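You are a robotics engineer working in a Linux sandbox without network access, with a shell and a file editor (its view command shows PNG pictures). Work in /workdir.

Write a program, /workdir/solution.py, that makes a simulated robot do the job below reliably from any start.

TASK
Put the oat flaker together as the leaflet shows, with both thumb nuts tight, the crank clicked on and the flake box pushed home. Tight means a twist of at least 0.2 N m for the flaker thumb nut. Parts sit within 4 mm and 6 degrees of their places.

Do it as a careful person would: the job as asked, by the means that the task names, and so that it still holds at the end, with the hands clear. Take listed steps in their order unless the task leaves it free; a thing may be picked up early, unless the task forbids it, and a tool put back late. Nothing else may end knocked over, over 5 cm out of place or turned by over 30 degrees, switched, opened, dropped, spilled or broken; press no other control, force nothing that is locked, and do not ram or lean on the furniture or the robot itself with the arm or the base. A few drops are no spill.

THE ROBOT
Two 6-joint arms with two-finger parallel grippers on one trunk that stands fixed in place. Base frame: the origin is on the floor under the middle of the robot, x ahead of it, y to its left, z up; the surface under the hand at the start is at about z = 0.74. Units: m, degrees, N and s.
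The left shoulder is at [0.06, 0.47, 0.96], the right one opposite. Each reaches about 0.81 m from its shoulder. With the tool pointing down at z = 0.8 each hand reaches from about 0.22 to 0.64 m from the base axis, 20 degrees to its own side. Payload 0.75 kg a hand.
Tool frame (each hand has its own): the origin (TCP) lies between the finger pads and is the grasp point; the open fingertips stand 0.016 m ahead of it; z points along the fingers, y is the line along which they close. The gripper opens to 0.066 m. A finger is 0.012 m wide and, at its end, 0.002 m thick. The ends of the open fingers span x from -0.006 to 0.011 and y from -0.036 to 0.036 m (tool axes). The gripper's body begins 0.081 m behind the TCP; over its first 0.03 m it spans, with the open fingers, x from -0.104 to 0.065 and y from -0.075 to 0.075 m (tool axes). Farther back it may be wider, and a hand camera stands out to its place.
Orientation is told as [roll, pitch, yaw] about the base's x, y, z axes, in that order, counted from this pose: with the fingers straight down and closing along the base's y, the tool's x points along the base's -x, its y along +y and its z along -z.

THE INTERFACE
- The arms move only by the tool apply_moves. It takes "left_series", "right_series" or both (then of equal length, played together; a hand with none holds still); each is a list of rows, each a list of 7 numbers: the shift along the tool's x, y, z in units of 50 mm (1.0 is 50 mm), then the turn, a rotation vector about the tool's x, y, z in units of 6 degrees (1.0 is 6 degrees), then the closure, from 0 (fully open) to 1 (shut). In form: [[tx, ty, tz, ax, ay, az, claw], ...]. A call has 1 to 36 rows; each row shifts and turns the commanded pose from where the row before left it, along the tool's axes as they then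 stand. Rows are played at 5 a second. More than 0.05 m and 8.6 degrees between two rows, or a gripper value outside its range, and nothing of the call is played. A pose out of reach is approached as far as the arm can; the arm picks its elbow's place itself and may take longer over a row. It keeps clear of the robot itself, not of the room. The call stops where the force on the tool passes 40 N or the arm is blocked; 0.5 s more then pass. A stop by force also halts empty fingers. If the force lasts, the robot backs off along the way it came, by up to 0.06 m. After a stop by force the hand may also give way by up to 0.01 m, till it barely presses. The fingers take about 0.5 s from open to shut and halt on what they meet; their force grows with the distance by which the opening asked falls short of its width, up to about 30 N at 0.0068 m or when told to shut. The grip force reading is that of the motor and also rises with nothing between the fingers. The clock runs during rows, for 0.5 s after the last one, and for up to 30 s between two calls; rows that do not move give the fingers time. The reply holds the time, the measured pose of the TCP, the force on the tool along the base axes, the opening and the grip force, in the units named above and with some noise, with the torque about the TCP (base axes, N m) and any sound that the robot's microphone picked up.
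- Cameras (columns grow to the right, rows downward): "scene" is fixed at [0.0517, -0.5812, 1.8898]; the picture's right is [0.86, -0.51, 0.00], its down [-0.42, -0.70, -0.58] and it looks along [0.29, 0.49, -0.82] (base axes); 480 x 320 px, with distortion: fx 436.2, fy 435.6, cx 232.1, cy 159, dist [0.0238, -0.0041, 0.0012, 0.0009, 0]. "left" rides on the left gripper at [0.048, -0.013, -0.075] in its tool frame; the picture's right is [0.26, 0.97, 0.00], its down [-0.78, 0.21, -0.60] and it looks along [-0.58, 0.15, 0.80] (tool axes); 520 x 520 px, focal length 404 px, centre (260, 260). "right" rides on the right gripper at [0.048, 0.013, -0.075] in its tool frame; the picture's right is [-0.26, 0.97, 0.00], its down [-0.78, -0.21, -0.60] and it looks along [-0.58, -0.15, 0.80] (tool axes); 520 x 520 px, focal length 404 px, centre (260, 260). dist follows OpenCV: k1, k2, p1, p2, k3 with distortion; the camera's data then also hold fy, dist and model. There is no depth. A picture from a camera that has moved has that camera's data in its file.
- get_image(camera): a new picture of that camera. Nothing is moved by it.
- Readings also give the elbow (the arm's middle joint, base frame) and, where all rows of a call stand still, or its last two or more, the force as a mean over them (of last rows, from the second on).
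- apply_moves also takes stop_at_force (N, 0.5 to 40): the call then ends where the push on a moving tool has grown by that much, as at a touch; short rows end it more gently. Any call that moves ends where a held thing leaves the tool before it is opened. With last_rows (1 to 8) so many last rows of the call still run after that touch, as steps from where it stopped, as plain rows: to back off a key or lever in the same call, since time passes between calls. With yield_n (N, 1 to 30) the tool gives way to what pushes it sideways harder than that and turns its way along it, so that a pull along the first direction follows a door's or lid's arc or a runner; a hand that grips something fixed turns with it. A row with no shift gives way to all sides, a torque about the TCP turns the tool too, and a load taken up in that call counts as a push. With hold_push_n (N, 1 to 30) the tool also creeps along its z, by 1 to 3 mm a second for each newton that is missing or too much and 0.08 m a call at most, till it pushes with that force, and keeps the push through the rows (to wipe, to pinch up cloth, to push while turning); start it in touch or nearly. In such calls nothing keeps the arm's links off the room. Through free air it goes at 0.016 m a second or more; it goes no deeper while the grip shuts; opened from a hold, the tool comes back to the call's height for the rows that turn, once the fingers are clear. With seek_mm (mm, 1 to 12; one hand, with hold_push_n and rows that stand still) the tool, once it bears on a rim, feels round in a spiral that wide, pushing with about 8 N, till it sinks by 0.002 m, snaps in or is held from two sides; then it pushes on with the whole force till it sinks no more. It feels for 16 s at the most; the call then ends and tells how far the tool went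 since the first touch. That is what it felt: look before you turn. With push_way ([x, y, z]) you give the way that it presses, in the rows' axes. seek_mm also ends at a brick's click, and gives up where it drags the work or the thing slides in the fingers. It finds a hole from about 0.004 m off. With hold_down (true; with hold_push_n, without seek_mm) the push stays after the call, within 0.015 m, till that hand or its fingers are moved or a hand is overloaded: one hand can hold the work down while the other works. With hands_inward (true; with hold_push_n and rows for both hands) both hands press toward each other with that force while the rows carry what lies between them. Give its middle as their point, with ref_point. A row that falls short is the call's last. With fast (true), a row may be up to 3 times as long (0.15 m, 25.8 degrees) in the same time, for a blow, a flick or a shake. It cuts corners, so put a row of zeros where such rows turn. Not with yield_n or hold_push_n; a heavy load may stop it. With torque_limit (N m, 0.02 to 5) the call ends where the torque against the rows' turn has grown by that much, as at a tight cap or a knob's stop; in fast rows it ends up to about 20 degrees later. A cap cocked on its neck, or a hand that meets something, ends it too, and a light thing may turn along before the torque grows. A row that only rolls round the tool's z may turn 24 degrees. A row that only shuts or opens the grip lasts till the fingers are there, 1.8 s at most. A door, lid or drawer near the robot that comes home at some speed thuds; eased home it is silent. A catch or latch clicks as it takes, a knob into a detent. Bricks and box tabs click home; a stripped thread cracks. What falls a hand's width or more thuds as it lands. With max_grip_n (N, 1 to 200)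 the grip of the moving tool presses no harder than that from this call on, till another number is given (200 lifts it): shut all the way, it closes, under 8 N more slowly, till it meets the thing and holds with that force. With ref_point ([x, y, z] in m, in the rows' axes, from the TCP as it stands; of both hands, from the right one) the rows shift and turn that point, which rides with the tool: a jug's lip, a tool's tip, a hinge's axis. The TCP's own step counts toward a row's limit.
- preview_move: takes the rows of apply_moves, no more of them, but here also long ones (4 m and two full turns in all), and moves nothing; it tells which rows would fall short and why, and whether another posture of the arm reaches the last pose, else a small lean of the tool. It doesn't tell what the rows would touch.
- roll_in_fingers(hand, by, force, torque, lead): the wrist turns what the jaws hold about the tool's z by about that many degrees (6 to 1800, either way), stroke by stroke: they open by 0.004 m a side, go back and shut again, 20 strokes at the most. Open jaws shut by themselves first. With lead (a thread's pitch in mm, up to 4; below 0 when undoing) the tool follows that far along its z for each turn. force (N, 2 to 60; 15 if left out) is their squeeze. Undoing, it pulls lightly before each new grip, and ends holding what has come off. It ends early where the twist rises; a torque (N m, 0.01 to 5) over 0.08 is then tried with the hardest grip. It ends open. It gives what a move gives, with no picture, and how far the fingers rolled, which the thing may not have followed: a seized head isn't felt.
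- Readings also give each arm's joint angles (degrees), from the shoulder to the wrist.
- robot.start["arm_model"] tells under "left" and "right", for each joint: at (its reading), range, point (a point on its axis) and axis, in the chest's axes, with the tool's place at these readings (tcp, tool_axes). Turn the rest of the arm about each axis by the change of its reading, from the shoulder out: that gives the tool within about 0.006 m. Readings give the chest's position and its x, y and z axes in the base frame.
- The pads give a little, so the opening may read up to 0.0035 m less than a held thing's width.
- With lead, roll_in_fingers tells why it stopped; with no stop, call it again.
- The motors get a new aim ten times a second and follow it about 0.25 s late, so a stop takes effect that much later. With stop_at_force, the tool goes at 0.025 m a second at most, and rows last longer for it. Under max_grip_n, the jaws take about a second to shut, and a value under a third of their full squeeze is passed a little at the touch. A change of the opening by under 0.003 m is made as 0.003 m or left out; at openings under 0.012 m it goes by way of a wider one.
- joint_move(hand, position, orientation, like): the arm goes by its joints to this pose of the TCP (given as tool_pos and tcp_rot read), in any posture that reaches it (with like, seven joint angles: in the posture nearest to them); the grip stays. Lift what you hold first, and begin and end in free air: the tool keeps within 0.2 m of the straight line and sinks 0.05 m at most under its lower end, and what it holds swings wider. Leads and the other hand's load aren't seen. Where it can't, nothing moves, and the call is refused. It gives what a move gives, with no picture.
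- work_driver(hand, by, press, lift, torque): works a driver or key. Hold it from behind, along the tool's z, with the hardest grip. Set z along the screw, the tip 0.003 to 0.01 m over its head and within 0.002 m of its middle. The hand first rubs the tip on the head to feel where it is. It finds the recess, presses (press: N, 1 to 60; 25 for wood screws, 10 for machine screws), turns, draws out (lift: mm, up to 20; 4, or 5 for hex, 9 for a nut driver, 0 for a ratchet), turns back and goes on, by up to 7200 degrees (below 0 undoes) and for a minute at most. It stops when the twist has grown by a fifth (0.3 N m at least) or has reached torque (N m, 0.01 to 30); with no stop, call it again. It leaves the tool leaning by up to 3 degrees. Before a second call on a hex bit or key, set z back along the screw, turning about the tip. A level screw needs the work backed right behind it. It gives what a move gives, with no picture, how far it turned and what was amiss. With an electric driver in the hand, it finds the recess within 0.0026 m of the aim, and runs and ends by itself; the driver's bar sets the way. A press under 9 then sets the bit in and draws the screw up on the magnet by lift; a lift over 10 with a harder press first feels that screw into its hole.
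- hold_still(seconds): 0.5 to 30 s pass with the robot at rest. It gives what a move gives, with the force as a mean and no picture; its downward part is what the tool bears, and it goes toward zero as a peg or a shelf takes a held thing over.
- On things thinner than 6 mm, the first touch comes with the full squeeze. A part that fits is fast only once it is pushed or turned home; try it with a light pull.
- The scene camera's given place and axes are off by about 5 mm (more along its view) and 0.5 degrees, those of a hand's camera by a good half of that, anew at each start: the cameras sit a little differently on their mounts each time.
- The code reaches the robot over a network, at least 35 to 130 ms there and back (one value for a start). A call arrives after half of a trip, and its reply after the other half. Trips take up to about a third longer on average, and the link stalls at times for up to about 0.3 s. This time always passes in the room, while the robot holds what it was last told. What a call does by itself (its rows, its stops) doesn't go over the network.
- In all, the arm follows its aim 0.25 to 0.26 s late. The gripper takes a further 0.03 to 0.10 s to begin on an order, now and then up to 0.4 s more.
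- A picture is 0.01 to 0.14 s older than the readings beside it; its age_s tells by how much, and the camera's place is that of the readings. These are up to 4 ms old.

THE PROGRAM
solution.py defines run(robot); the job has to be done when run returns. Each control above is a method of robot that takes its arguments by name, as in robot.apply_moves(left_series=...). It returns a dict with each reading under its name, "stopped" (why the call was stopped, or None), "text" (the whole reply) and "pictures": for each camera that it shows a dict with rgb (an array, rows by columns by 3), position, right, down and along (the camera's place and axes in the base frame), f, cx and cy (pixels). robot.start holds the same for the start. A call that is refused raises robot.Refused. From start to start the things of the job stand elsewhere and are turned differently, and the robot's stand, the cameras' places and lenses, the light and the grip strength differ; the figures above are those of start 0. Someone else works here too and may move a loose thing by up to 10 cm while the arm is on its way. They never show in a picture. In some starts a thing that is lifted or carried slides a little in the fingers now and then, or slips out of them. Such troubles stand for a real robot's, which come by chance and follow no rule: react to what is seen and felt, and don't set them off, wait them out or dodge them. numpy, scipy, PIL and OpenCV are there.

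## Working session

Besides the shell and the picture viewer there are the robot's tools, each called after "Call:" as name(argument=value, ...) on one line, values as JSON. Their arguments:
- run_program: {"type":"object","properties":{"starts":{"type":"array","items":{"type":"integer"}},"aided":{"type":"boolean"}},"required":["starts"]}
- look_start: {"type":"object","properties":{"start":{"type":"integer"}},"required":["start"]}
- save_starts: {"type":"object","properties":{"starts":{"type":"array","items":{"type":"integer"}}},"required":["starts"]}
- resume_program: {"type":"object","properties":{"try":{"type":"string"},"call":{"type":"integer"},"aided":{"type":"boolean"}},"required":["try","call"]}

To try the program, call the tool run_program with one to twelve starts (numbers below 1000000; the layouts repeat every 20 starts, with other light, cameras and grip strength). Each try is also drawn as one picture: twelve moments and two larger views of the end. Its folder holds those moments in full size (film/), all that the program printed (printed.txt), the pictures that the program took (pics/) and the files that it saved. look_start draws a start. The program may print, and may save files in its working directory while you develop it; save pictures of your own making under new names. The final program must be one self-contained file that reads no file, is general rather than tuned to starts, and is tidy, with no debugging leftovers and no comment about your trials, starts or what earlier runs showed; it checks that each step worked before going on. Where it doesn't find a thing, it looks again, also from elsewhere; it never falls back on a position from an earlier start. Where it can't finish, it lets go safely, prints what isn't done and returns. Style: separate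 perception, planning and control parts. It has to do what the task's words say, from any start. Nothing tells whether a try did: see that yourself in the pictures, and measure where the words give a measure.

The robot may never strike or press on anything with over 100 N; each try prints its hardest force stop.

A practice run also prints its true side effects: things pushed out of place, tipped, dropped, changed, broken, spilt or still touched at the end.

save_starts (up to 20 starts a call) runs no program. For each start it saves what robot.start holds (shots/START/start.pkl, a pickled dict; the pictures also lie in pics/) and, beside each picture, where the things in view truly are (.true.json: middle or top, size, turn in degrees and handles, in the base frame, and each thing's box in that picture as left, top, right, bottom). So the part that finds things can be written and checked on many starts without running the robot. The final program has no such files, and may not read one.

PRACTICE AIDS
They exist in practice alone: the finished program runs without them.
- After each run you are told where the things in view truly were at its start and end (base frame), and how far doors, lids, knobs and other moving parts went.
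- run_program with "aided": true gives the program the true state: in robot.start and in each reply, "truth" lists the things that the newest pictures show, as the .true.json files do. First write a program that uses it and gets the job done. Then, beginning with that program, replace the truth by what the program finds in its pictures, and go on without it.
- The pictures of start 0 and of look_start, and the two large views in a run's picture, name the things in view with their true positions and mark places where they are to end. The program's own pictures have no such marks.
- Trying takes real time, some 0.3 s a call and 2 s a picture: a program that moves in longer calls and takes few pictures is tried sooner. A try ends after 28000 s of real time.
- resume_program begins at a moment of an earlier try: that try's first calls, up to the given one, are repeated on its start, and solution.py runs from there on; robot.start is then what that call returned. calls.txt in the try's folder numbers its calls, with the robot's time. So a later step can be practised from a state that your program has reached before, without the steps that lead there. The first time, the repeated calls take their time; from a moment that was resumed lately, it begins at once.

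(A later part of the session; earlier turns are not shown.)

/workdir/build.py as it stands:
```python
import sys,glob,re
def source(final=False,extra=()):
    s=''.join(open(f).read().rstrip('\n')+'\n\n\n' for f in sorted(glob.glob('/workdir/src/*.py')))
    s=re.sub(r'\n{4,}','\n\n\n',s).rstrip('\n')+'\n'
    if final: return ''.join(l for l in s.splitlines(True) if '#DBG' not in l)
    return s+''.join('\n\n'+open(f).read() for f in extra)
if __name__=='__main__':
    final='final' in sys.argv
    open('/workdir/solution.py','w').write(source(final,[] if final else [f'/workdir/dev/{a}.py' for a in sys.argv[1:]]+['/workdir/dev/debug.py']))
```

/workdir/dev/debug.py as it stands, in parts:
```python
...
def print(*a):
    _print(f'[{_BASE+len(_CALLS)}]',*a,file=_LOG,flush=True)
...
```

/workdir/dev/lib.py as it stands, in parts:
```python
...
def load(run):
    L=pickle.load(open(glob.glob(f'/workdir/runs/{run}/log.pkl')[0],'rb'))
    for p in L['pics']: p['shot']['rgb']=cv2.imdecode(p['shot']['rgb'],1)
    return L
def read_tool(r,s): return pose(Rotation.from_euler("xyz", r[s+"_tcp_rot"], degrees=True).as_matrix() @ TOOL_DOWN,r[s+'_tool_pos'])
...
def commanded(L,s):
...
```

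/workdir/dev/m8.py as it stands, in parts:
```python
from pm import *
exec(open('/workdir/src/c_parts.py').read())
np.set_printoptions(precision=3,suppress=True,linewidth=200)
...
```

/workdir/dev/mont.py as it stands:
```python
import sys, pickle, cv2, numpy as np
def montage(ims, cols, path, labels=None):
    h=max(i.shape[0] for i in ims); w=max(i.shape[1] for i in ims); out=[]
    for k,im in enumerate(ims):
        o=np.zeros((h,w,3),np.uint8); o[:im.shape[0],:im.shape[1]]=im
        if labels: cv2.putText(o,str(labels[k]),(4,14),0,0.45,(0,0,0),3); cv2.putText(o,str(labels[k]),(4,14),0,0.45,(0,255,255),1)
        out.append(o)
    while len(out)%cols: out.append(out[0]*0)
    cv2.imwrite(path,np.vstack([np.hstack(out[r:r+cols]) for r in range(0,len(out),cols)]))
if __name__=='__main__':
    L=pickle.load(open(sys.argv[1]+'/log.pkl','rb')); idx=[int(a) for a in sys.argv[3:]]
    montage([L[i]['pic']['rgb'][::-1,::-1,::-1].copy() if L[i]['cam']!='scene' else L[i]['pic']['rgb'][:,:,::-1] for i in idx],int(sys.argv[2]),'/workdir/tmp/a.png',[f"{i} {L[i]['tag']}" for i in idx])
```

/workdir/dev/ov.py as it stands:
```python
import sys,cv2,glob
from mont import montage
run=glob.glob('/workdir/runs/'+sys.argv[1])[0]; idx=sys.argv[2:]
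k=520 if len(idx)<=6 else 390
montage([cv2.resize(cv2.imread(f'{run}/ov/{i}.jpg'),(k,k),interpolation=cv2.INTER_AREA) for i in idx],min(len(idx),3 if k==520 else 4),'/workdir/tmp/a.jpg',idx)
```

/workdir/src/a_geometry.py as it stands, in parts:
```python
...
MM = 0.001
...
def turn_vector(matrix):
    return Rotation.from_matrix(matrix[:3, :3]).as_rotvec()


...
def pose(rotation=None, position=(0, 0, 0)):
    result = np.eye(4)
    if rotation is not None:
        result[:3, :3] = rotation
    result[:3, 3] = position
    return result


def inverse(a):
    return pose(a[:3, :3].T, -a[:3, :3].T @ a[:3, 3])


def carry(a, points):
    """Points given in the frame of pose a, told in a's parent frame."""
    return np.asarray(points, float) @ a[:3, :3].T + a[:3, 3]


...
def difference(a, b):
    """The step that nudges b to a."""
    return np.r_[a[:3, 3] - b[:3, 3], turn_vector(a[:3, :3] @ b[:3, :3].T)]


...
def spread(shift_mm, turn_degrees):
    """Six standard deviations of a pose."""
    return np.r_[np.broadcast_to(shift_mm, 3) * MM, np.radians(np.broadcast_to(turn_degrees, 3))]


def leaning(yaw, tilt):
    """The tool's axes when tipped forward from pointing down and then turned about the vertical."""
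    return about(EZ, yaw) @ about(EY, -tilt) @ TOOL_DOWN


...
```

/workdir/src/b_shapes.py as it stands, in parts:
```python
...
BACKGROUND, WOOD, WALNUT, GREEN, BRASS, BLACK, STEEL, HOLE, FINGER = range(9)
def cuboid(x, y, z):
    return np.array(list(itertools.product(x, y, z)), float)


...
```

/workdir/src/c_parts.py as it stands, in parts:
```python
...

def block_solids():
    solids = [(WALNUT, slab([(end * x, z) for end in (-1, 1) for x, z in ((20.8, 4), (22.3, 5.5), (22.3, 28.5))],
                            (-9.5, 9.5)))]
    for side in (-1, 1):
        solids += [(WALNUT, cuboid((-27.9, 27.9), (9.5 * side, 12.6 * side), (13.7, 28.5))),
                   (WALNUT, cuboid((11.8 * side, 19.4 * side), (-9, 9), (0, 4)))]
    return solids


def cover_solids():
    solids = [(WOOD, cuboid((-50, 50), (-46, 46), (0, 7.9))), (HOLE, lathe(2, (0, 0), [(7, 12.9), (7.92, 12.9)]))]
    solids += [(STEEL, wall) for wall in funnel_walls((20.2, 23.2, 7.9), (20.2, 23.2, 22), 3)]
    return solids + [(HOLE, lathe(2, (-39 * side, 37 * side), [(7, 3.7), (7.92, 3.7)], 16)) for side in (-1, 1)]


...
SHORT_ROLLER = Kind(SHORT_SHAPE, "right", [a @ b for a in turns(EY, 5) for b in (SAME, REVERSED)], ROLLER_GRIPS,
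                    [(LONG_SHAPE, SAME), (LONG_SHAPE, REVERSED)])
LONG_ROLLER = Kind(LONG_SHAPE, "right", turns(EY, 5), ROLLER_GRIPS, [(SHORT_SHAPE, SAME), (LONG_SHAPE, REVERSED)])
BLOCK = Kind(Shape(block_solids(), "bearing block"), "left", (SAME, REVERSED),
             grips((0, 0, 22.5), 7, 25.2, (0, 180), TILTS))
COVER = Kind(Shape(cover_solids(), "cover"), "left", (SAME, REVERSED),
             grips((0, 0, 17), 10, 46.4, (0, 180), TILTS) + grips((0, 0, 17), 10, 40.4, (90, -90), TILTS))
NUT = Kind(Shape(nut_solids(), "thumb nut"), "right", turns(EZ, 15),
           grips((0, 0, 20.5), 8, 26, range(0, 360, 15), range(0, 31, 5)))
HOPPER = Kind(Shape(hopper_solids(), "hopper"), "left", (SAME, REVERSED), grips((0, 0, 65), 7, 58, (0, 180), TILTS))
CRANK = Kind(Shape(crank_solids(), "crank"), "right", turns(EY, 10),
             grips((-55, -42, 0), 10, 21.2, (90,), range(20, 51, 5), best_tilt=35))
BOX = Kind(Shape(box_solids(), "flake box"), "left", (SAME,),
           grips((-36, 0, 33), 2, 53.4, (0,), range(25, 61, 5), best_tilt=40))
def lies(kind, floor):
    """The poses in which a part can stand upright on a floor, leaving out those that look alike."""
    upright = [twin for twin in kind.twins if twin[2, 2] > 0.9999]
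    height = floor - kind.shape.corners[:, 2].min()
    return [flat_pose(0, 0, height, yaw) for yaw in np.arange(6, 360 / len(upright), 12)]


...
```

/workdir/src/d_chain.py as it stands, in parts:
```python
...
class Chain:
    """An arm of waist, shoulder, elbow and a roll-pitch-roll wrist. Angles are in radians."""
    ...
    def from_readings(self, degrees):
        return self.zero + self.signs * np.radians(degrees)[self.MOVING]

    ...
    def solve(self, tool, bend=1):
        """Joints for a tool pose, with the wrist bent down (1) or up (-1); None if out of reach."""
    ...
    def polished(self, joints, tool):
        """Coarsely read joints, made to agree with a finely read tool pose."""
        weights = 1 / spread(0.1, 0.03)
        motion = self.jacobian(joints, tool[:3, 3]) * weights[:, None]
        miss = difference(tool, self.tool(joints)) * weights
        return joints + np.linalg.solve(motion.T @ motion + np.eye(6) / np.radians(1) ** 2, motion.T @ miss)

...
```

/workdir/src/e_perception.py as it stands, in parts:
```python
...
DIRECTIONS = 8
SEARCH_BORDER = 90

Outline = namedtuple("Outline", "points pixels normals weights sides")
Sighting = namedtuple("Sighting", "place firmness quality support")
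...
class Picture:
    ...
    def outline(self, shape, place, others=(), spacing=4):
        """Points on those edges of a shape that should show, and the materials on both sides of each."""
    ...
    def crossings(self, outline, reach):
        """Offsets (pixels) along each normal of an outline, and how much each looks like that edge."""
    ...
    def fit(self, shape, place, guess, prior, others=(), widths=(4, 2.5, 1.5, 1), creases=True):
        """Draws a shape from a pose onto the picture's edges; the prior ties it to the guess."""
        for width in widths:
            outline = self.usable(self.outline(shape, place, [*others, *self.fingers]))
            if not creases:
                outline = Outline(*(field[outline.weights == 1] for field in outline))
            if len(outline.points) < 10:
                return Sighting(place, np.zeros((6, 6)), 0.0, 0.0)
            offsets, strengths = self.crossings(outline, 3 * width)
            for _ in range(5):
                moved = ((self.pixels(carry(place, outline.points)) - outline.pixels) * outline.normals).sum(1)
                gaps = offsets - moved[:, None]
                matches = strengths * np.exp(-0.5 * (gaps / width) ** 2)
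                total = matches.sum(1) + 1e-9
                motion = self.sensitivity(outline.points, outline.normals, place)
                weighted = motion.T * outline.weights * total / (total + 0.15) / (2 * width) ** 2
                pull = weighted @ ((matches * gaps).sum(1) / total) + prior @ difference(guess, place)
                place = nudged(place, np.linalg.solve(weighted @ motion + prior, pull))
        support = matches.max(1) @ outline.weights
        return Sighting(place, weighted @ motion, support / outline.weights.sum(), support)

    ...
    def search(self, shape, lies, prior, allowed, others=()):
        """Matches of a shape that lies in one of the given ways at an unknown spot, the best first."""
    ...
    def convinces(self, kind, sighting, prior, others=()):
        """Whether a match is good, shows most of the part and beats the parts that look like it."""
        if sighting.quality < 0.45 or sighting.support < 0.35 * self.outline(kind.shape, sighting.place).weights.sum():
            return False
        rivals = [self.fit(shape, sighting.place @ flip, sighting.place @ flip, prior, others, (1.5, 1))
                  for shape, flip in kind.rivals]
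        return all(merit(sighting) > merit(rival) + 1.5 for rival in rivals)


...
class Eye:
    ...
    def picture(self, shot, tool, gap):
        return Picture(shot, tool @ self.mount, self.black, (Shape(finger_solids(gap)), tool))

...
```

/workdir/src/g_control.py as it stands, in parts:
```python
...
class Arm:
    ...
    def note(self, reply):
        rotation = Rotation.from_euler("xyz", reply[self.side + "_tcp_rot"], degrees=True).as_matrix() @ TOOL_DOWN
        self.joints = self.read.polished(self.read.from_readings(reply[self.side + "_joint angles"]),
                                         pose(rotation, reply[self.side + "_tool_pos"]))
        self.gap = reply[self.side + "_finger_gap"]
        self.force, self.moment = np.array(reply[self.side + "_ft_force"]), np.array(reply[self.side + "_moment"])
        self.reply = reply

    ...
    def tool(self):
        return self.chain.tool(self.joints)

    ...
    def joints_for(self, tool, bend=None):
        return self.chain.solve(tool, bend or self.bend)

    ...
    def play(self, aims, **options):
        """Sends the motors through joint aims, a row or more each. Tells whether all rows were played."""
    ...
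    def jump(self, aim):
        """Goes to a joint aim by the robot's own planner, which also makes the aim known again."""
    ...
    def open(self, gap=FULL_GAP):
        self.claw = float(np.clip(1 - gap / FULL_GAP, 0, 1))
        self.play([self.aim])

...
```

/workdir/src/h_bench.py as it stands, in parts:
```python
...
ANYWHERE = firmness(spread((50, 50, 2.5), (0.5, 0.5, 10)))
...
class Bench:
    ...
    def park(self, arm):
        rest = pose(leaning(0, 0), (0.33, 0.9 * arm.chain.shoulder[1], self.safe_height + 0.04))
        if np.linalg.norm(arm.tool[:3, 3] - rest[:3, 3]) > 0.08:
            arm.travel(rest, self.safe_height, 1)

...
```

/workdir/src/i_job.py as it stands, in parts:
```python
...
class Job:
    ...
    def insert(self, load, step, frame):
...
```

View /workdir/tmp/a.jpg

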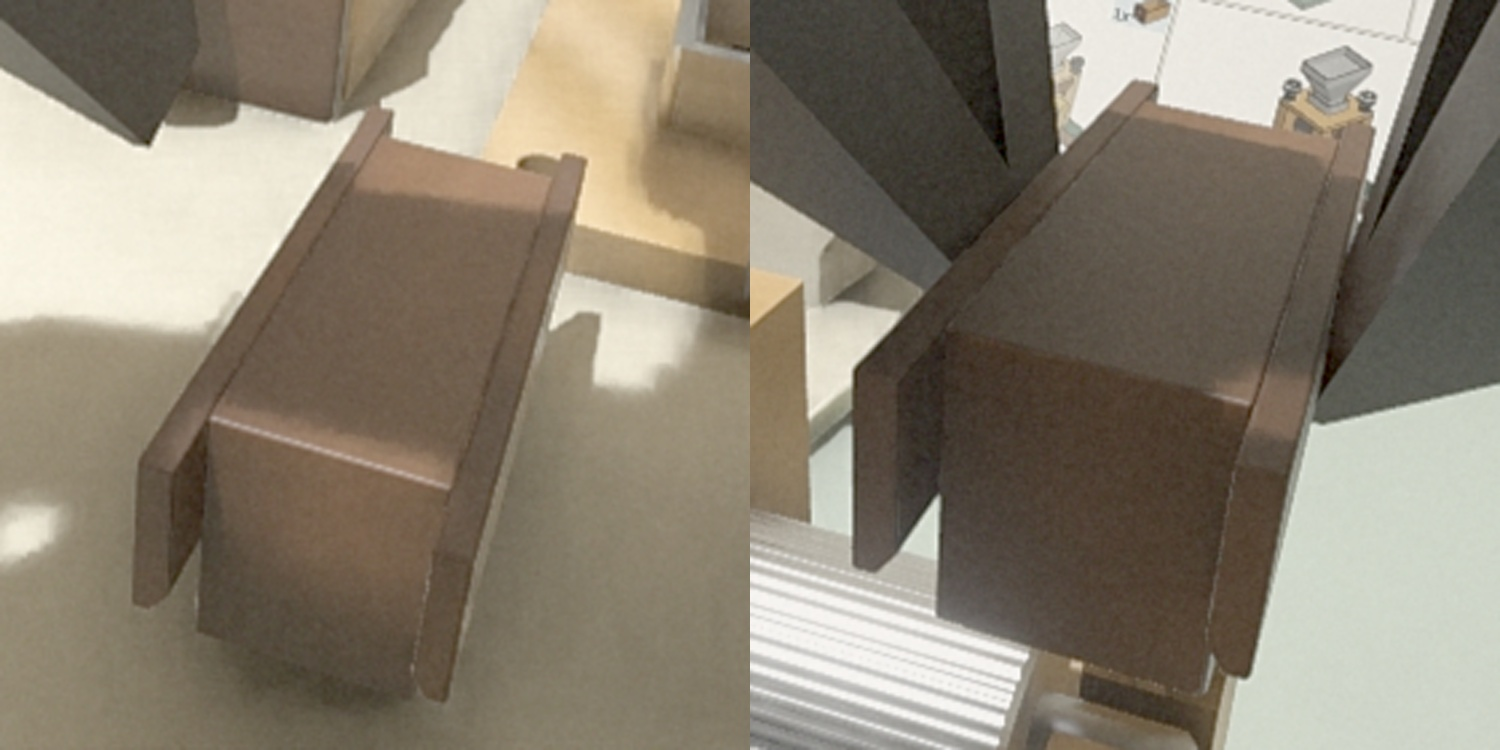

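```bash
cd /workdir && python - <<'EOF'
p='/workdir/src/c_parts.py'; s=open(p).read()
a=s.index('def block_solids'); b=s.index('def cover_solids')
s=s[:a]+'''def block_solids():
    solids = [(WALNUT, np.vstack([cuboid((-20.8, 20.8), (-9, 9), (4,)), cuboid((-22.3, 22.3), (-9, 9), (5.5, 28.5))]))]
    for side in (-1, 1):
        flange = [cuboid((-27.9, 27.9), (inner * side, 12.6 * side), z) for inner, z in ((11, (13.4,)), (9.5, (15, 28.5)))]
        solids += [(WALNUT, np.vstack(flange)), (WALNUT, cuboid((11.8 * side, 19.4 * side), (-9, 9), (0, 4)))]
    return solids


'''+s[b:]
open(p,'w').write(s)
p='/workdir/src/e_perception.py'; s=open(p).read()
s=s.replace('''            offsets, strengths = self.crossings(outline, 3 * width)
''','''            ranges = np.linalg.norm(carry(place, outline.points) - self.camera[:3, 3], axis=1)
            slack = np.hypot(width, SHAPE_ERROR * self.focal / np.maximum(ranges, 0.04))
            offsets, strengths = self.crossings(outline, np.ceil(3 * slack.max()))
''').replace("(gaps / width) ** 2","(gaps / slack[:, None]) ** 2").replace("/ (2 * width) ** 2","/ (2 * slack) ** 2")
s=s.replace('''        support = matches.max(1) @ outline.weights
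        return Sighting(place, weighted @ motion, support / outline.weights.sum(), support)''','''        support = matches.max(1) @ outline.weights ** 2
        return Sighting(place, weighted @ motion, support / (outline.weights ** 2).sum(), support)''')
s=s.replace("SEARCH_BORDER = 90\n","SEARCH_BORDER = 90\nSHAPE_ERROR = 0.25 * MM\n")
s=s.replace("self.outline(kind.shape, sighting.place).weights.sum()","(self.outline(kind.shape, sighting.place).weights ** 2).sum()")
open(p,'w').write(s)
EOF
cd dev && cat > t3.py <<'EOF'
from lib import *
K=dict(left=[BLOCK,COVER,HOPPER,BOX],right=[SHORT_ROLLER,LONG_ROLLER,NUT,CRANK])
for run in sys.argv[1:]:
  L=load(run)
  for n,p in enumerate(L['pics']):
    if not any(f['kind']=='search' and f['name']!='frame' for f in p['fits']): continue
    pic=picture(p); out=[]
    for k in K[p['side']]:
        r=pic.search(k.shape,lies(k,.743),ANYWHERE,on_table); u=[]
        for s in r:
            if all(np.linalg.norm(s.place[:3,3]-t.place[:3,3])>.01 for t in u): u.append(s)
        out.append(k.shape.name[:6]+' '+' '.join(f"({s.place[0,3]*1000:.0f},{s.place[1,3]*1000:.0f} q{s.quality:.2f} s{s.support:.0f}{'*' if pic.convinces(k,s,ANYWHERE) else ''})" for s in u[:3] if s.quality>.25))
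    print(run,n,' | '.join(out))
EOF
python t3.py 014_start15 014_start9; python ov.py 014_start15 47 48 49
```

```text
014_start15 26 short  (550,-138 q0.51 s22) (377,-106 q0.32 s13) (536,-136 q0.32 s13) | long r (340,-116 q0.55 s23) (550,-139 q0.49 s22) (537,-137 q0.34 s14) | thumb  (370,-198 q0.54 s21*) | crank (409,-93 q0.74 s34) (351,-126 q0.28 s17) (419,-96 q0.27 s19)
014_start15 27 short  (710,-581 q0.46 s6) | long r (710,-578 q0.49 s7) (706,-618 q0.27 s6) | thumb   | crank 
014_start15 28 short  (548,-139 q0.72 s49*) (484,-128 q0.64 s47) | long r (484,-128 q0.63 s57*) (548,-139 q0.56 s44) | thumb  (316,-190 q0.81 s38*) (370,-199 q0.69 s31*) | crank (409,-94 q0.69 s68*)
014_start15 36 short  (483,-127 q0.63 s52) (687,49 q0.54 s19) (673,43 q0.30 s13) | long r (698,53 q0.45 s13) (673,53 q0.27 s19) | thumb  (370,-199 q0.79 s35*) (314,-190 q0.60 s16*) | crank (408,-94 q0.65 s81*)
014_start15 37 short  (349,-139 q0.76 s13) (340,-117 q0.50 s13) (378,-104 q0.41 s18) | long r (319,-235 q0.57 s20) (340,-116 q0.50 s23) (348,-143 q0.77 s13) | thumb  (370,-198 q0.58 s23*) | crank (408,-93 q0.71 s33) (350,-126 q0.28 s18)
014_start15 38 short  (714,-584 q0.60 s11) (716,-596 q0.36 s5) | long r (712,-587 q0.49 s9) (708,-626 q0.33 s7) | thumb   | crank 
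014_start15 39 short  (484,-128 q0.62 s45) (641,71 q0.56 s12) (638,35 q0.31 s15) | long r (484,-128 q0.62 s55*) (642,64 q0.56 s20) (640,14 q0.30 s17) | thumb  (316,-190 q0.80 s36*) (370,-199 q0.70 s32*) | crank (409,-94 q0.70 s66*)
014_start15 47 bearin  | cover (430,363 q0.62 s179*) | hopper (741,281 q0.29 s43) (746,226 q0.29 s44) (720,165 q0.29 s49) | flake  (428,346 q0.32 s47)
014_start15 48 bearin (335,342 q0.52 s30) (335,407 q0.50 s28) (413,476 q0.30 s21) | cover (430,364 q0.74 s219*) | hopper (536,353 q0.68 s178*) (617,317 q0.38 s90) | flake  (454,462 q0.59 s112*)
014_start15 49 bearin (334,341 q0.62 s46*) | cover (429,364 q0.65 s71) | hopper (629,73 q0.33 s39) (641,72 q0.33 s32) (667,40 q0.30 s21) | flake  (407,370 q0.52 s29) (429,348 q0.52 s27) (327,78 q0.28 s46)
014_start9 24 short  (572,-294 q0.74 s54) (634,-312 q0.71 s48*) | long r (573,-294 q0.77 s71*) (634,-312 q0.58 s48) | thumb  (453,-353 q0.69 s28*) (400,-338 q0.60 s27*) | crank (502,-253 q0.77 s100*)
014_start9 32 short  (573,-295 q0.59 s46) (782,-107 q0.45 s11) | long r (572,-295 q0.62 s61*) (565,-325 q0.44 s46) (749,-185 q0.39 s26) | thumb  (453,-354 q0.65 s28*) (400,-338 q0.62 s27*) | crank (502,-254 q0.78 s90*)
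014_start9 40 bearin (422,219 q0.82 s98*) (422,153 q0.70 s38*) | cover (518,176 q0.73 s201*) | hopper (624,163 q0.72 s153*) | flake  (542,274 q0.66 s146*)
```

View /workdir/tmp/a.jpg

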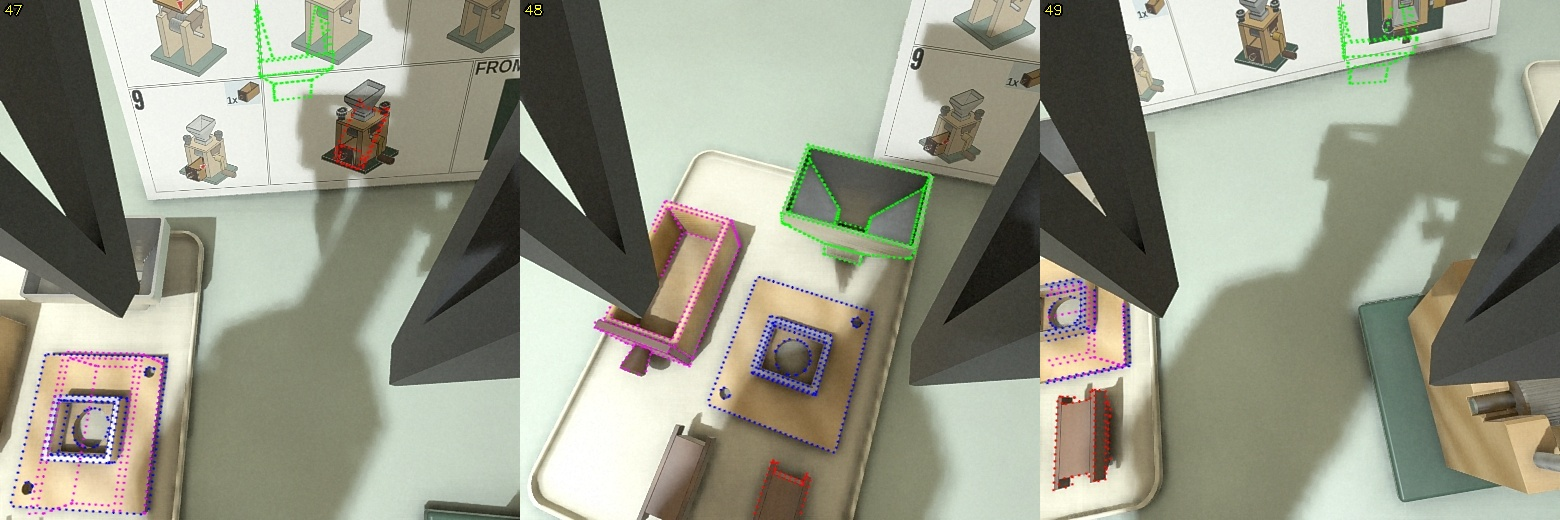

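```bash
cd /workdir && cat > dev/ex6.py <<'EOF'
def run(robot):
    import re
    job=Job(robot); job.bench.park(job.right); arm=job.left
    arm.jump(arm.joints_for(pose(leaning(0,25),(.36,.15,.98))))
    first=True
    for yaw,tilt,z in ((0,0,.785),(0,25,.785),(0,40,.785),(0,55,.785),(0,70,.78),(-20,40,.785),(0,25,.9),(0,55,.85),(0,25,1.0),(-90,0,.85),(-90,40,.83)):
        out=[]
        for y in (-.05,.05,.15,.3):
            P=[arm.read.tool(arm.aim)]+[pose(leaning(yaw,tilt),(x,y,z)) for x in np.arange(.40,.095,-.01)]
            rows=[np.r_[r[:3,3]/.05,np.degrees(turn_vector(r))/6,0].tolist() for r in (inverse(a)@b for a,b in zip(P,P[1:]))]
            t=robot._r.preview_move(left_series=rows)['text']
            if first: print(t[:1500]); first=False
            m=re.search(r'rows? (\d+)[^:(]*: the arm would meet',t)
            if m:
                T=P[int(m[1])]; out.append(f'y{y}: x={T[0,3]:.2f} wrist {np.round(T[:3,3]-.2*T[:3,2],2)}')
            else: out.append(f'y{y}: '+t[:80])
        print(yaw,tilt,z,' | '.join(out))
EOF
python build.py ex6
```

```text
(no output)
```

Call:
run_program(starts=[9], aided=true)

```text
start 9: the program ran to its end; ended at 9 s after 47 calls; force stops 0; side effects: none; picture: runs/015_start9/film.png
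truly, at the start (base frame, m): short-axle roller middle [0.641, -0.31, 0.759], turned -154.0 degrees; long-axle roller middle [0.574, -0.307, 0.759], turned 141.0 degrees; bearing block middle [0.425, 0.156, 0.758], turned -90.0 degrees; bearing block middle [0.425, 0.221, 0.758], turned -90.0 degrees; flaker cover middle [0.52, 0.178, 0.755], turned -90.0 degrees; hopper middle [0.625, 0.165, 0.78], turned 0.0 degrees; flake box middle [0.533, 0.276, 0.77], turned -90.0 degrees; flaker thumb nut middle [0.457, -0.351, 0.757], turned -106.0 degrees; flaker thumb nut middle [0.404, -0.336, 0.757], turned -106.0 degrees; crank middle [0.47, -0.279, 0.755], turned 164.0 degrees; oat flaker frame middle [0.575, -0.02, 0.817], turned -90.0 degrees; flaker fittings tray middle [0.527, -0.309, 0.745], turned -106.0 degrees; flaker parts tray middle [0.525, 0.216, 0.745], turned -90.0 degrees
truly, at the end (base frame, m): short-axle roller middle [0.641, -0.31, 0.759], turned -154.0 degrees; long-axle roller middle [0.574, -0.307, 0.759], turned 141.0 degrees; bearing block middle [0.425, 0.156, 0.758], turned -90.0 degrees; bearing block middle [0.425, 0.221, 0.758], turned -90.0 degrees; flaker cover middle [0.52, 0.178, 0.755], turned -90.0 degrees; hopper middle [0.625, 0.165, 0.78], turned 0.0 degrees; flake box middle [0.533, 0.276, 0.77], turned -90.0 degrees; flaker thumb nut middle [0.457, -0.351, 0.757], turned -106.0 degrees; flaker thumb nut middle [0.404, -0.336, 0.757], turned -106.0 degrees; crank middle [0.47, -0.279, 0.755], turned 164.0 degrees; flaker parts tray middle [0.525, 0.216, 0.745], turned -90.0 degrees; oat flaker frame middle [0.575, -0.02, 0.817], turned -90.0 degrees; flaker fittings tray middle [0.527, -0.309, 0.745], turned -106.0 degrees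; brown gift box lid flap middle [0.515, -0.639, 0.741], turned to 0.0 degrees (shut 90.0, open 0.0); brown gift box left lid wing middle [0.415, -0.732, 0.741], turned to 0.0 degrees (shut 90.0, open 0.0); brown gift box lid middle [0.515, -0.735, 0.741], turned to 0.0 degrees (shut 90.0, open 0.0)
truly, parts that move: brown gift box lid flap turns from 90 (shut) to 0 (open) degrees: 0 at the start, 0 to 0 on the way, 0 at the end; brown gift box left lid wing turns from 90 (shut) to 0 (open) degrees: 0 at the start, 0 to 0 on the way, 0 at the end; brown gift box lid turns from 90 (shut) to 0 (open) degrees: 0 at the start, 0 to 0 on the way, 0 at the end
real 13s cpu 1s pics 0
```

```bash
cd /workdir && cat runs/015_start9/trace.txt
```

```text
[3] left hand would fall short: row 1, 2, 3, 4, 21, 22, 23, 24, 25, 26, 27, 28, 29, 30, 31 (row 1: joint 2 at its end (1 is at the shoulder); short by 0.025 m and 2.0 degrees; no clear posture reaches the last pose from here)
[3] 0 0 0.785 y-0.05: left hand would fall short: row 1, 2, 3, 4, 21, 22, 23, 24, 25, 26, 27, 28, 29,  | y0.05: x=0.20 wrist [0.2  0.05 0.99] | y0.15: x=0.20 wrist [0.2  0.15 0.99] | y0.3: x=0.20 wrist [0.2  0.3  0.99]
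[3] 0 25 0.785 y-0.05: x=0.27 wrist [ 0.19 -0.05  0.97] | y0.05: x=0.27 wrist [0.19 0.05 0.97] | y0.15: x=0.27 wrist [0.19 0.15 0.97] | y0.3: x=0.27 wrist [0.19 0.3  0.97]
[3] 0 40 0.785 y-0.05: x=0.27 wrist [ 0.14 -0.05  0.94] | y0.05: x=0.27 wrist [0.14 0.05 0.94] | y0.15: x=0.27 wrist [0.14 0.15 0.94] | y0.3: x=0.27 wrist [0.14 0.3  0.94]
[3] 0 55 0.785 y-0.05: x=0.31 wrist [ 0.15 -0.05  0.9 ] | y0.05: x=0.31 wrist [0.15 0.05 0.9 ] | y0.15: x=0.31 wrist [0.15 0.15 0.9 ] | y0.3: left hand would fall short: row 8, 9, 10, 11, 12, 13, 14, 15, 16, 17, 18, 19, 20
[3] 0 70 0.78 y-0.05: x=0.38 wrist [ 0.19 -0.05  0.85] | y0.05: x=0.38 wrist [0.19 0.05 0.85] | y0.15: x=0.38 wrist [0.19 0.15 0.85] | y0.3: left hand would fall short: row 1, 2, 3, 4, 5, 6, 7, 8, 9, 10, 11, 12, 13, 14, 1
[3] -20 40 0.785 y-0.05: x=0.27 wrist [ 0.15 -0.01  0.94] | y0.05: x=0.27 wrist [0.15 0.09 0.94] | y0.15: x=0.27 wrist [0.15 0.19 0.94] | y0.3: x=0.27 wrist [0.15 0.34 0.94]
[3] 0 25 0.9 y-0.05: every row is in reach | y0.05: every row is in reach | y0.15: every row is in reach | y0.3: every row is in reach
[3] 0 55 0.85 y-0.05: x=0.16 wrist [-0.   -0.05  0.96] | y0.05: x=0.16 wrist [-0.    0.05  0.96] | y0.15: x=0.16 wrist [-0.    0.15  0.96] | y0.3: x=0.16 wrist [-0.    0.3   0.96]
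[3] 0 25 1.0 y-0.05: left hand would fall short: row 1, 2, 3 (row 1: the arm is stretched; short by 0 | y0.05: every row is in reach | y0.15: every row is in reach | y0.3: every row is in reach
[3] -90 0 0.85 y-0.05: left hand would fall short: row 1, 2, 3, 4, 20, 21, 22, 23, 24, 25, 26, 27, 28,  | y0.05: x=0.21 wrist [0.21 0.05 1.05] | y0.15: x=0.21 wrist [0.21 0.15 1.05] | y0.3: x=0.21 wrist [0.21 0.3  1.05]
[3] -90 40 0.83 y-0.05: x=0.22 wrist [0.22 0.08 0.98] | y0.05: x=0.22 wrist [0.22 0.18 0.98] | y0.15: x=0.22 wrist [0.22 0.28 0.98] | y0.3: x=0.22 wrist [0.22 0.43 0.98]
```

```bash
cd /workdir
cd dev && cat > t4.py <<'EOF'
from lib import *
run,side,a,b=sys.argv[1],sys.argv[2],int(sys.argv[3]),int(sys.argv[4])
L=pickle.load(open(glob.glob(f'/workdir/runs/{run}/log.pkl')[0],'rb')); ch=Chain(L['start']['arm_model'][side],L['start']['chest position']); last=None
for i,C,r in commanded(L,side):
    q=ch.polished(ch.from_readings(r[side+'_joint angles']),read_tool(r,side)); aim=ch.solve(C,np.sign(q[4]))
    if a<=i<=b and last: print(i,len(L['calls'][i-1][1].get(side+'_series',[])),'daim',np.degrees(aim-last[0]),'dq',np.degrees(q-last[1]),'lag',np.degrees(q-aim))
    last=aim,q
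EOF
python t4.py 014_start9 left 171 184; python t4.py 014_start9 right 133 144;  python t4.py 014_start15 right 196 204
```

```text
172 7 daim [ 0.2  -0.77  3.63  0.36 -3.56 -1.68] dq [ 0.08  0.32  4.72  0.73 -3.89 -2.25] lag [-0.32  1.8   0.74 -0.18  0.06 -0.21]
174 2 daim [ 0.   -1.32  3.08  0.   -2.81 -0.9 ] dq [ 0.14 -0.73  2.42 -0.   -2.64 -0.44] lag [-0.18  2.39  0.08 -0.18  0.23  0.26]
175 2 daim [-0.37  0.31 -1.23  0.    0.84 -0.12] dq [-0.01 -0.   -1.04 -0.05  0.74 -0.14] lag [ 0.18  2.08  0.27 -0.23  0.13  0.23]
176 2 daim [-0.07 -0.   -0.55  0.    0.6   0.49] dq [-0.01 -0.18  0.43  0.04 -0.21 -0.13] lag [ 0.23  1.89  1.25 -0.19 -0.69 -0.4 ]
177 2 daim [-0.21  0.    0.26  0.64 -0.18 -0.73] dq [-0.35 -0.02 -0.05  0.58  0.18 -0.51] lag [ 0.09  1.87  0.94 -0.25 -0.32 -0.17]
178 2 daim [ 0.57  0.   -0.25 -0.78  0.22  0.8 ] dq [ 0.28  0.03 -0.05 -0.44  0.06  0.37] lag [-0.19  1.9   1.14  0.08 -0.48 -0.6 ]
179 2 daim [ 0.   -0.   -0.08 -0.17 -0.    0.24] dq [ 0.02 -0.07  0.06 -0.12  0.02  0.23] lag [-0.17  1.83  1.28  0.13 -0.46 -0.61]
180 7 daim [-0.36  0.    2.4   0.63 -2.28 -1.31] dq [-0.02  0.01  1.32  0.34 -1.54 -0.44] lag [ 0.17  1.85  0.21 -0.16  0.28  0.27]
181 7 daim [ 0.    1.69  0.66  0.18 -0.82 -0.51] dq [ 0.02  0.06  1.3   0.25 -1.43 -1.19] lag [ 0.18  0.21  0.85 -0.1  -0.33 -0.42]
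182 7 daim [-0.    0.41  0.    0.   -0.92 -0.56] dq [ 0.1   0.22 -0.07 -0.01 -0.55 -0.41] lag [ 0.28  0.02  0.78 -0.1   0.04 -0.28]
183 7 daim [ 0.01  0.1   0.8   0.23 -0.21  0.32] dq [-0.09  0.39  0.6   0.17 -0.5   0.3 ] lag [ 0.18  0.3   0.58 -0.16 -0.24 -0.29]
184 5 daim [-0.    0.19 -0.61 -0.    0.   -0.69] dq [-0.02  0.03  0.06  0.03 -0.18 -0.41] lag [ 0.17  0.14  1.26 -0.13 -0.42 -0.02]
134 10 daim [ 0.07  3.8   1.75 -3.23 -3.91  5.31] dq [ 0.02  3.92  2.28 -3.89 -4.33  6.28] lag [ 0.03  0.67  0.72  0.17 -0.1   0.34]
136 2 daim [-0.58 -2.89  2.1  -0.   -3.2  -0.5 ] dq [-0.47 -0.98  2.2  -0.02 -3.24 -0.53] lag [ 0.14  2.59  0.81  0.15 -0.14  0.31]
137 2 daim [ 0.    0.    0.   -0.96 -0.29  1.14] dq [ 0.01 -0.02 -0.04 -0.96 -0.06  1.08] lag [0.15 2.56 0.77 0.15 0.09 0.25]
138 2 daim [ 0.   -0.   -0.68  1.17  0.83 -0.93] dq [-0.04 -0.02 -0.02  0.59  0.11 -0.54] lag [ 0.11  2.54  1.43 -0.43 -0.63  0.65]
139 2 daim [ 0.2  -0.    0.08 -1.17 -0.06  0.89] dq [ 0.04 -0.07  0.07 -0.73  0.04  0.76] lag [-0.05  2.47  1.43  0.01 -0.53  0.53]
140 2 daim [-0.    0.   -0.18  1.3   0.18 -1.09] dq [ 0.05 -0.04 -0.21  1.27  0.54 -1.43] lag [ 0.    2.43  1.4  -0.02 -0.17  0.18]
141 2 daim [-0.21  0.   -0.   -0.51 -0.76  0.22] dq [-0.05 -0.   -0.2   0.08 -0.41 -0.05] lag [ 0.16  2.43  1.2   0.57  0.18 -0.09]
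142 7 daim [-0.07  2.58  0.77 -0.35 -0.51  0.6 ] dq [ 0.1   0.86  0.02 -0.38 -0.37  0.87] lag [0.32 0.72 0.45 0.54 0.32 0.18]
143 7 daim [-0.01  0.83  0.15 -0.75 -0.67  1.06] dq [-0.    0.61  0.11 -0.79 -0.63  1.11] lag [0.32 0.49 0.41 0.5  0.37 0.23]
144 5 daim [-0.01  0.11  0.05 -0.13 -0.1   0.19] dq [ 0.03  0.03  0.04 -0.19 -0.01  0.05] lag [0.36 0.41 0.4  0.44 0.46 0.09]
197 11 daim [ 0.09  1.08  6.03 -0.37 -7.03  1.45] dq [-0.04  0.93  6.18 -0.49 -6.9   1.82] lag [-0.1   0.79 -0.21  0.35  0.51 -0.18]
199 2 daim [ 0.1  -0.2   0.82 -0.36 -0.74  0.  ] dq [ 0.21  0.01  1.04 -0.44 -0.9   0.03] lag [ 0.01  1.    0.02  0.27  0.35 -0.16]
200 2 daim [ 0.   -0.    0.   -0.19 -0.43  0.45] dq [-0.02  0.11 -0.04 -0.   -0.07 -0.01] lag [-0.01  1.12 -0.03  0.46  0.71 -0.61]
201 2 daim [-0.    0.   -0.   -0.02 -0.17  0.12] dq [ 0.   -0.05  0.17 -0.25 -0.55  0.73] lag [-0.01  1.07  0.14  0.22  0.33  0.01]
202 2 daim [ 0.    0.   -0.36  0.6   0.3  -0.45] dq [ 0.02  0.04  0.02  0.47 -0.04 -0.52] lag [ 0.01  1.11  0.53  0.08 -0.02 -0.07]
203 2 daim [ 0.    0.   -0.05 -0.56  0.06  0.31] dq [-0.02  0.03 -0.02 -0.22  0.   -0.06] lag [-0.01  1.14  0.55  0.43 -0.07 -0.44]
204 2 daim [ 0.   -0.   -0.14  0.    0.18  0.01] dq [ 0.   -0.05  0.1  -0.03  0.04 -0.  ] lag [-0.01  1.09  0.8   0.4  -0.21 -0.45]
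```

```bash
cd /workdir/dev && cat ex5.py | head -50; python t4.py 010_start15 left 1 400 | sed -n '1,45p'
```

```text
def run(robot):
    b = Bot(robot)
    show = b.show
    b.show = lambda *a: None
    b.go('left', pose(aim(0, 0), [0.33, 0.4, 1.05]))
    s = 'right'; k = b.kin[s]
    data = []
    def rec(tag):
        data.append((tag, b.r['t'], b.cmd[s].copy(), {a: v for a, v in b.r.items() if a.startswith(s) or 'chest' in a}))
    for n, G in enumerate((pose(aim(50, 15), [0.42, -0.02, 0.98]), pose(aim(20, 0), [0.42, -0.3, 0.9]))):
        b.go(s, G); rec('go')
        for i in range(6): b.r = robot.hold_still(seconds=0.5); rec('wait')
        q0, _ = k.ik(G)
        sg = np.array([1, 1, -1, 1, 1, 1])
        for d in (3, 0, -3, 0):
            b.go(s, k.fk(q0 + np.radians(d) * sg), step=0.01, turn=2); rec(f'all{d}')
            for i in range(3): b.r = robot.hold_still(seconds=0.5); rec('wait')
        for i in range(12):
            b.go(s, k.fk(q0 + np.radians(0.1 * (i + 1)) * sg)); rec('fine')
    pickle.dump(data, open('sys.pkl', 'wb'))
    b.show = show
    F = np.array([t for t in robot.get_image(camera='scene')['truth'] + robot.start['truth'] if 'frame' in t['name']][0]['centre'])
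    G = pose(aim(30, 0), [F[0] - .14, F[1] - 0.03, 0.80])
    b.r = robot.joint_move(hand=s, position=G[:3, 3].tolist(), orientation=[0, 0, 30]); b.cmd[s] = G; show(s, 'jm')
    b.go(s, G, claw=1, tag='zero')
    H = G.copy(); H[2, 3] = 0.72
    b.go(s, H, step=0.005, stop_at_force=4, tag='touch')
    b.go(s, b.cmd[s], tag='zero')
    for z in (0.85, 0.77): H[2, 3] = z; b.go(s, H, step=0.015)
    b.r = robot.apply_moves(right_series=[[0] * 6 + [1]] * 15, hold_push_n=6); show(s, 'push'); print(b.r['text'][-300:])
    b.go(s, b.cmd[s], tag='zero')
    for z in (0.85, 0.80): H[2, 3] = z; b.go(s, H, step=0.015)
    b.go(s, pose(aim(40, 0), [F[0] - .2, F[1] - 0.03, 0.95]), claw=0); b.snap(s, 'edge')
    R = aim(0, 30)
    b.go(s, pose(R, F + [-.1, -.037, 0.04]), claw=0.2)
    b.go(s, pose(R, F + [-.03, -.037, -0.03]), step=0.01); b.snap(s, 'at')
    b.go(s, b.cmd[s], claw=1.0); b.snap(s, 'grip')
    for i in range(6):
        G = b.cmd[s].copy(); G[:2, 3] += [-0.022, 0.0]
        b.go(s, G, step=0.006)
        r = b.snap(s, 'pull'); print([(t['centre'], t['yaw'], t['tilt']) for t in r['truth'] + robot.get_image(camera='scene')['truth'] if 'frame' in t['name']][:1])
    b.go(s, b.T(s)); b.go(s, b.cmd[s], claw=0.2)
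    G = b.cmd[s].copy(); G[:3, 3] += [-.03, 0, .15]; b.go(s, G); b.snap(s, 'end')
    b.save()Traceback (most recent call last):
  File "/workdir/dev/t4.py", line 3, in <module>
    L=pickle.load(open(glob.glob(f'/workdir/runs/{run}/log.pkl')[0],'rb')); ch=Chain(L['start']['arm_model'][side],L['start']['chest position']); last=None
                                                                                     ~^^^^^^^^^
TypeError: list indices must be integers or slices, not str
```

```bash
cd /workdir && cat > dev/ex7.py <<'EOF'
def run(robot):
    job=Job(robot); job.bench.park(job.left); arm=job.right
    q0=arm.joints_for(pose(leaning(50,15),(.42,0,.96))); arm.jump(q0)
    def rec(tag): print(tag,np.degrees(arm.joints-arm.aim),difference(arm.tool,arm.read.tool(arm.aim))/spread(1,1))
    sg=np.radians([1,1,1,1,-1,1])
    arm.play([q0-4*sg]); arm.play([q0-2*sg,q0-sg,q0]); rec('go')
    for i in range(6): arm.play([q0]); rec('zero')
    for i in range(4): arm.note(robot.hold_still(seconds=.7)); rec('still')
    for i in range(10): arm.play([q0-4*sg]); arm.play([q0-2*sg,q0-sg,q0-.4*sg,q0]); rec('rows')
    for i in range(10): arm.play([q0-4*sg]); arm.play([q0-k*sg for k in np.r_[3,2,1.5,np.linspace(1,0,11)]]); rec('slow')
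    for i in range(10): arm.play([q0-4*sg]); arm.jump(q0); rec('jump')
    for i in range(10): arm.play([q0+sg*(.5,2,1,.7,.7,.7)*k*(-1)**n for n,k in enumerate(np.linspace(1,0,9)) for _ in (0,1)]); rec('dither')
    for i in range(14): arm.play([q0+sg*.15*(i+1)]); rec('step')
EOF
python build.py ex7
```

```text
(no output)
```

Call:
run_program(starts=[9], aided=true)

```text
start 9: the program ran to its end; ended at 159 s after 99 calls; force stops 0; side effects: none; picture: runs/016_start9/film.png
truly, at the start (base frame, m): short-axle roller middle [0.641, -0.31, 0.759], turned -154.0 degrees; long-axle roller middle [0.574, -0.307, 0.759], turned 141.0 degrees; bearing block middle [0.425, 0.156, 0.758], turned -90.0 degrees; bearing block middle [0.425, 0.221, 0.758], turned -90.0 degrees; flaker cover middle [0.52, 0.178, 0.755], turned -90.0 degrees; hopper middle [0.625, 0.165, 0.78], turned 0.0 degrees; flake box middle [0.533, 0.276, 0.77], turned -90.0 degrees; flaker thumb nut middle [0.457, -0.351, 0.757], turned -106.0 degrees; flaker thumb nut middle [0.404, -0.336, 0.757], turned -106.0 degrees; crank middle [0.47, -0.279, 0.755], turned 164.0 degrees; oat flaker frame middle [0.575, -0.02, 0.817], turned -90.0 degrees; flaker fittings tray middle [0.527, -0.309, 0.745], turned -106.0 degrees; flaker parts tray middle [0.525, 0.216, 0.745], turned -90.0 degrees
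truly, at the end (base frame, m): short-axle roller middle [0.641, -0.31, 0.759], turned -154.0 degrees; long-axle roller middle [0.574, -0.307, 0.759], turned 141.0 degrees; bearing block middle [0.425, 0.156, 0.758], turned -90.0 degrees; bearing block middle [0.425, 0.221, 0.758], turned -90.0 degrees; flaker cover middle [0.52, 0.178, 0.755], turned -90.0 degrees; hopper middle [0.625, 0.165, 0.78], turned 0.0 degrees; flake box middle [0.533, 0.276, 0.77], turned -90.0 degrees; flaker thumb nut middle [0.457, -0.351, 0.757], turned -106.0 degrees; flaker thumb nut middle [0.404, -0.336, 0.757], turned -106.0 degrees; crank middle [0.47, -0.279, 0.755], turned 164.0 degrees; oat flaker frame middle [0.575, -0.02, 0.817], turned -90.0 degrees; flaker parts tray middle [0.525, 0.216, 0.745], turned -90.0 degrees; flaker fittings tray middle [0.527, -0.309, 0.745], turned -106.0 degrees; flaker leaflet middle [0.841, -0.002, 0.873], turned -88.0 degrees
real 108s cpu 1s pics 0
```

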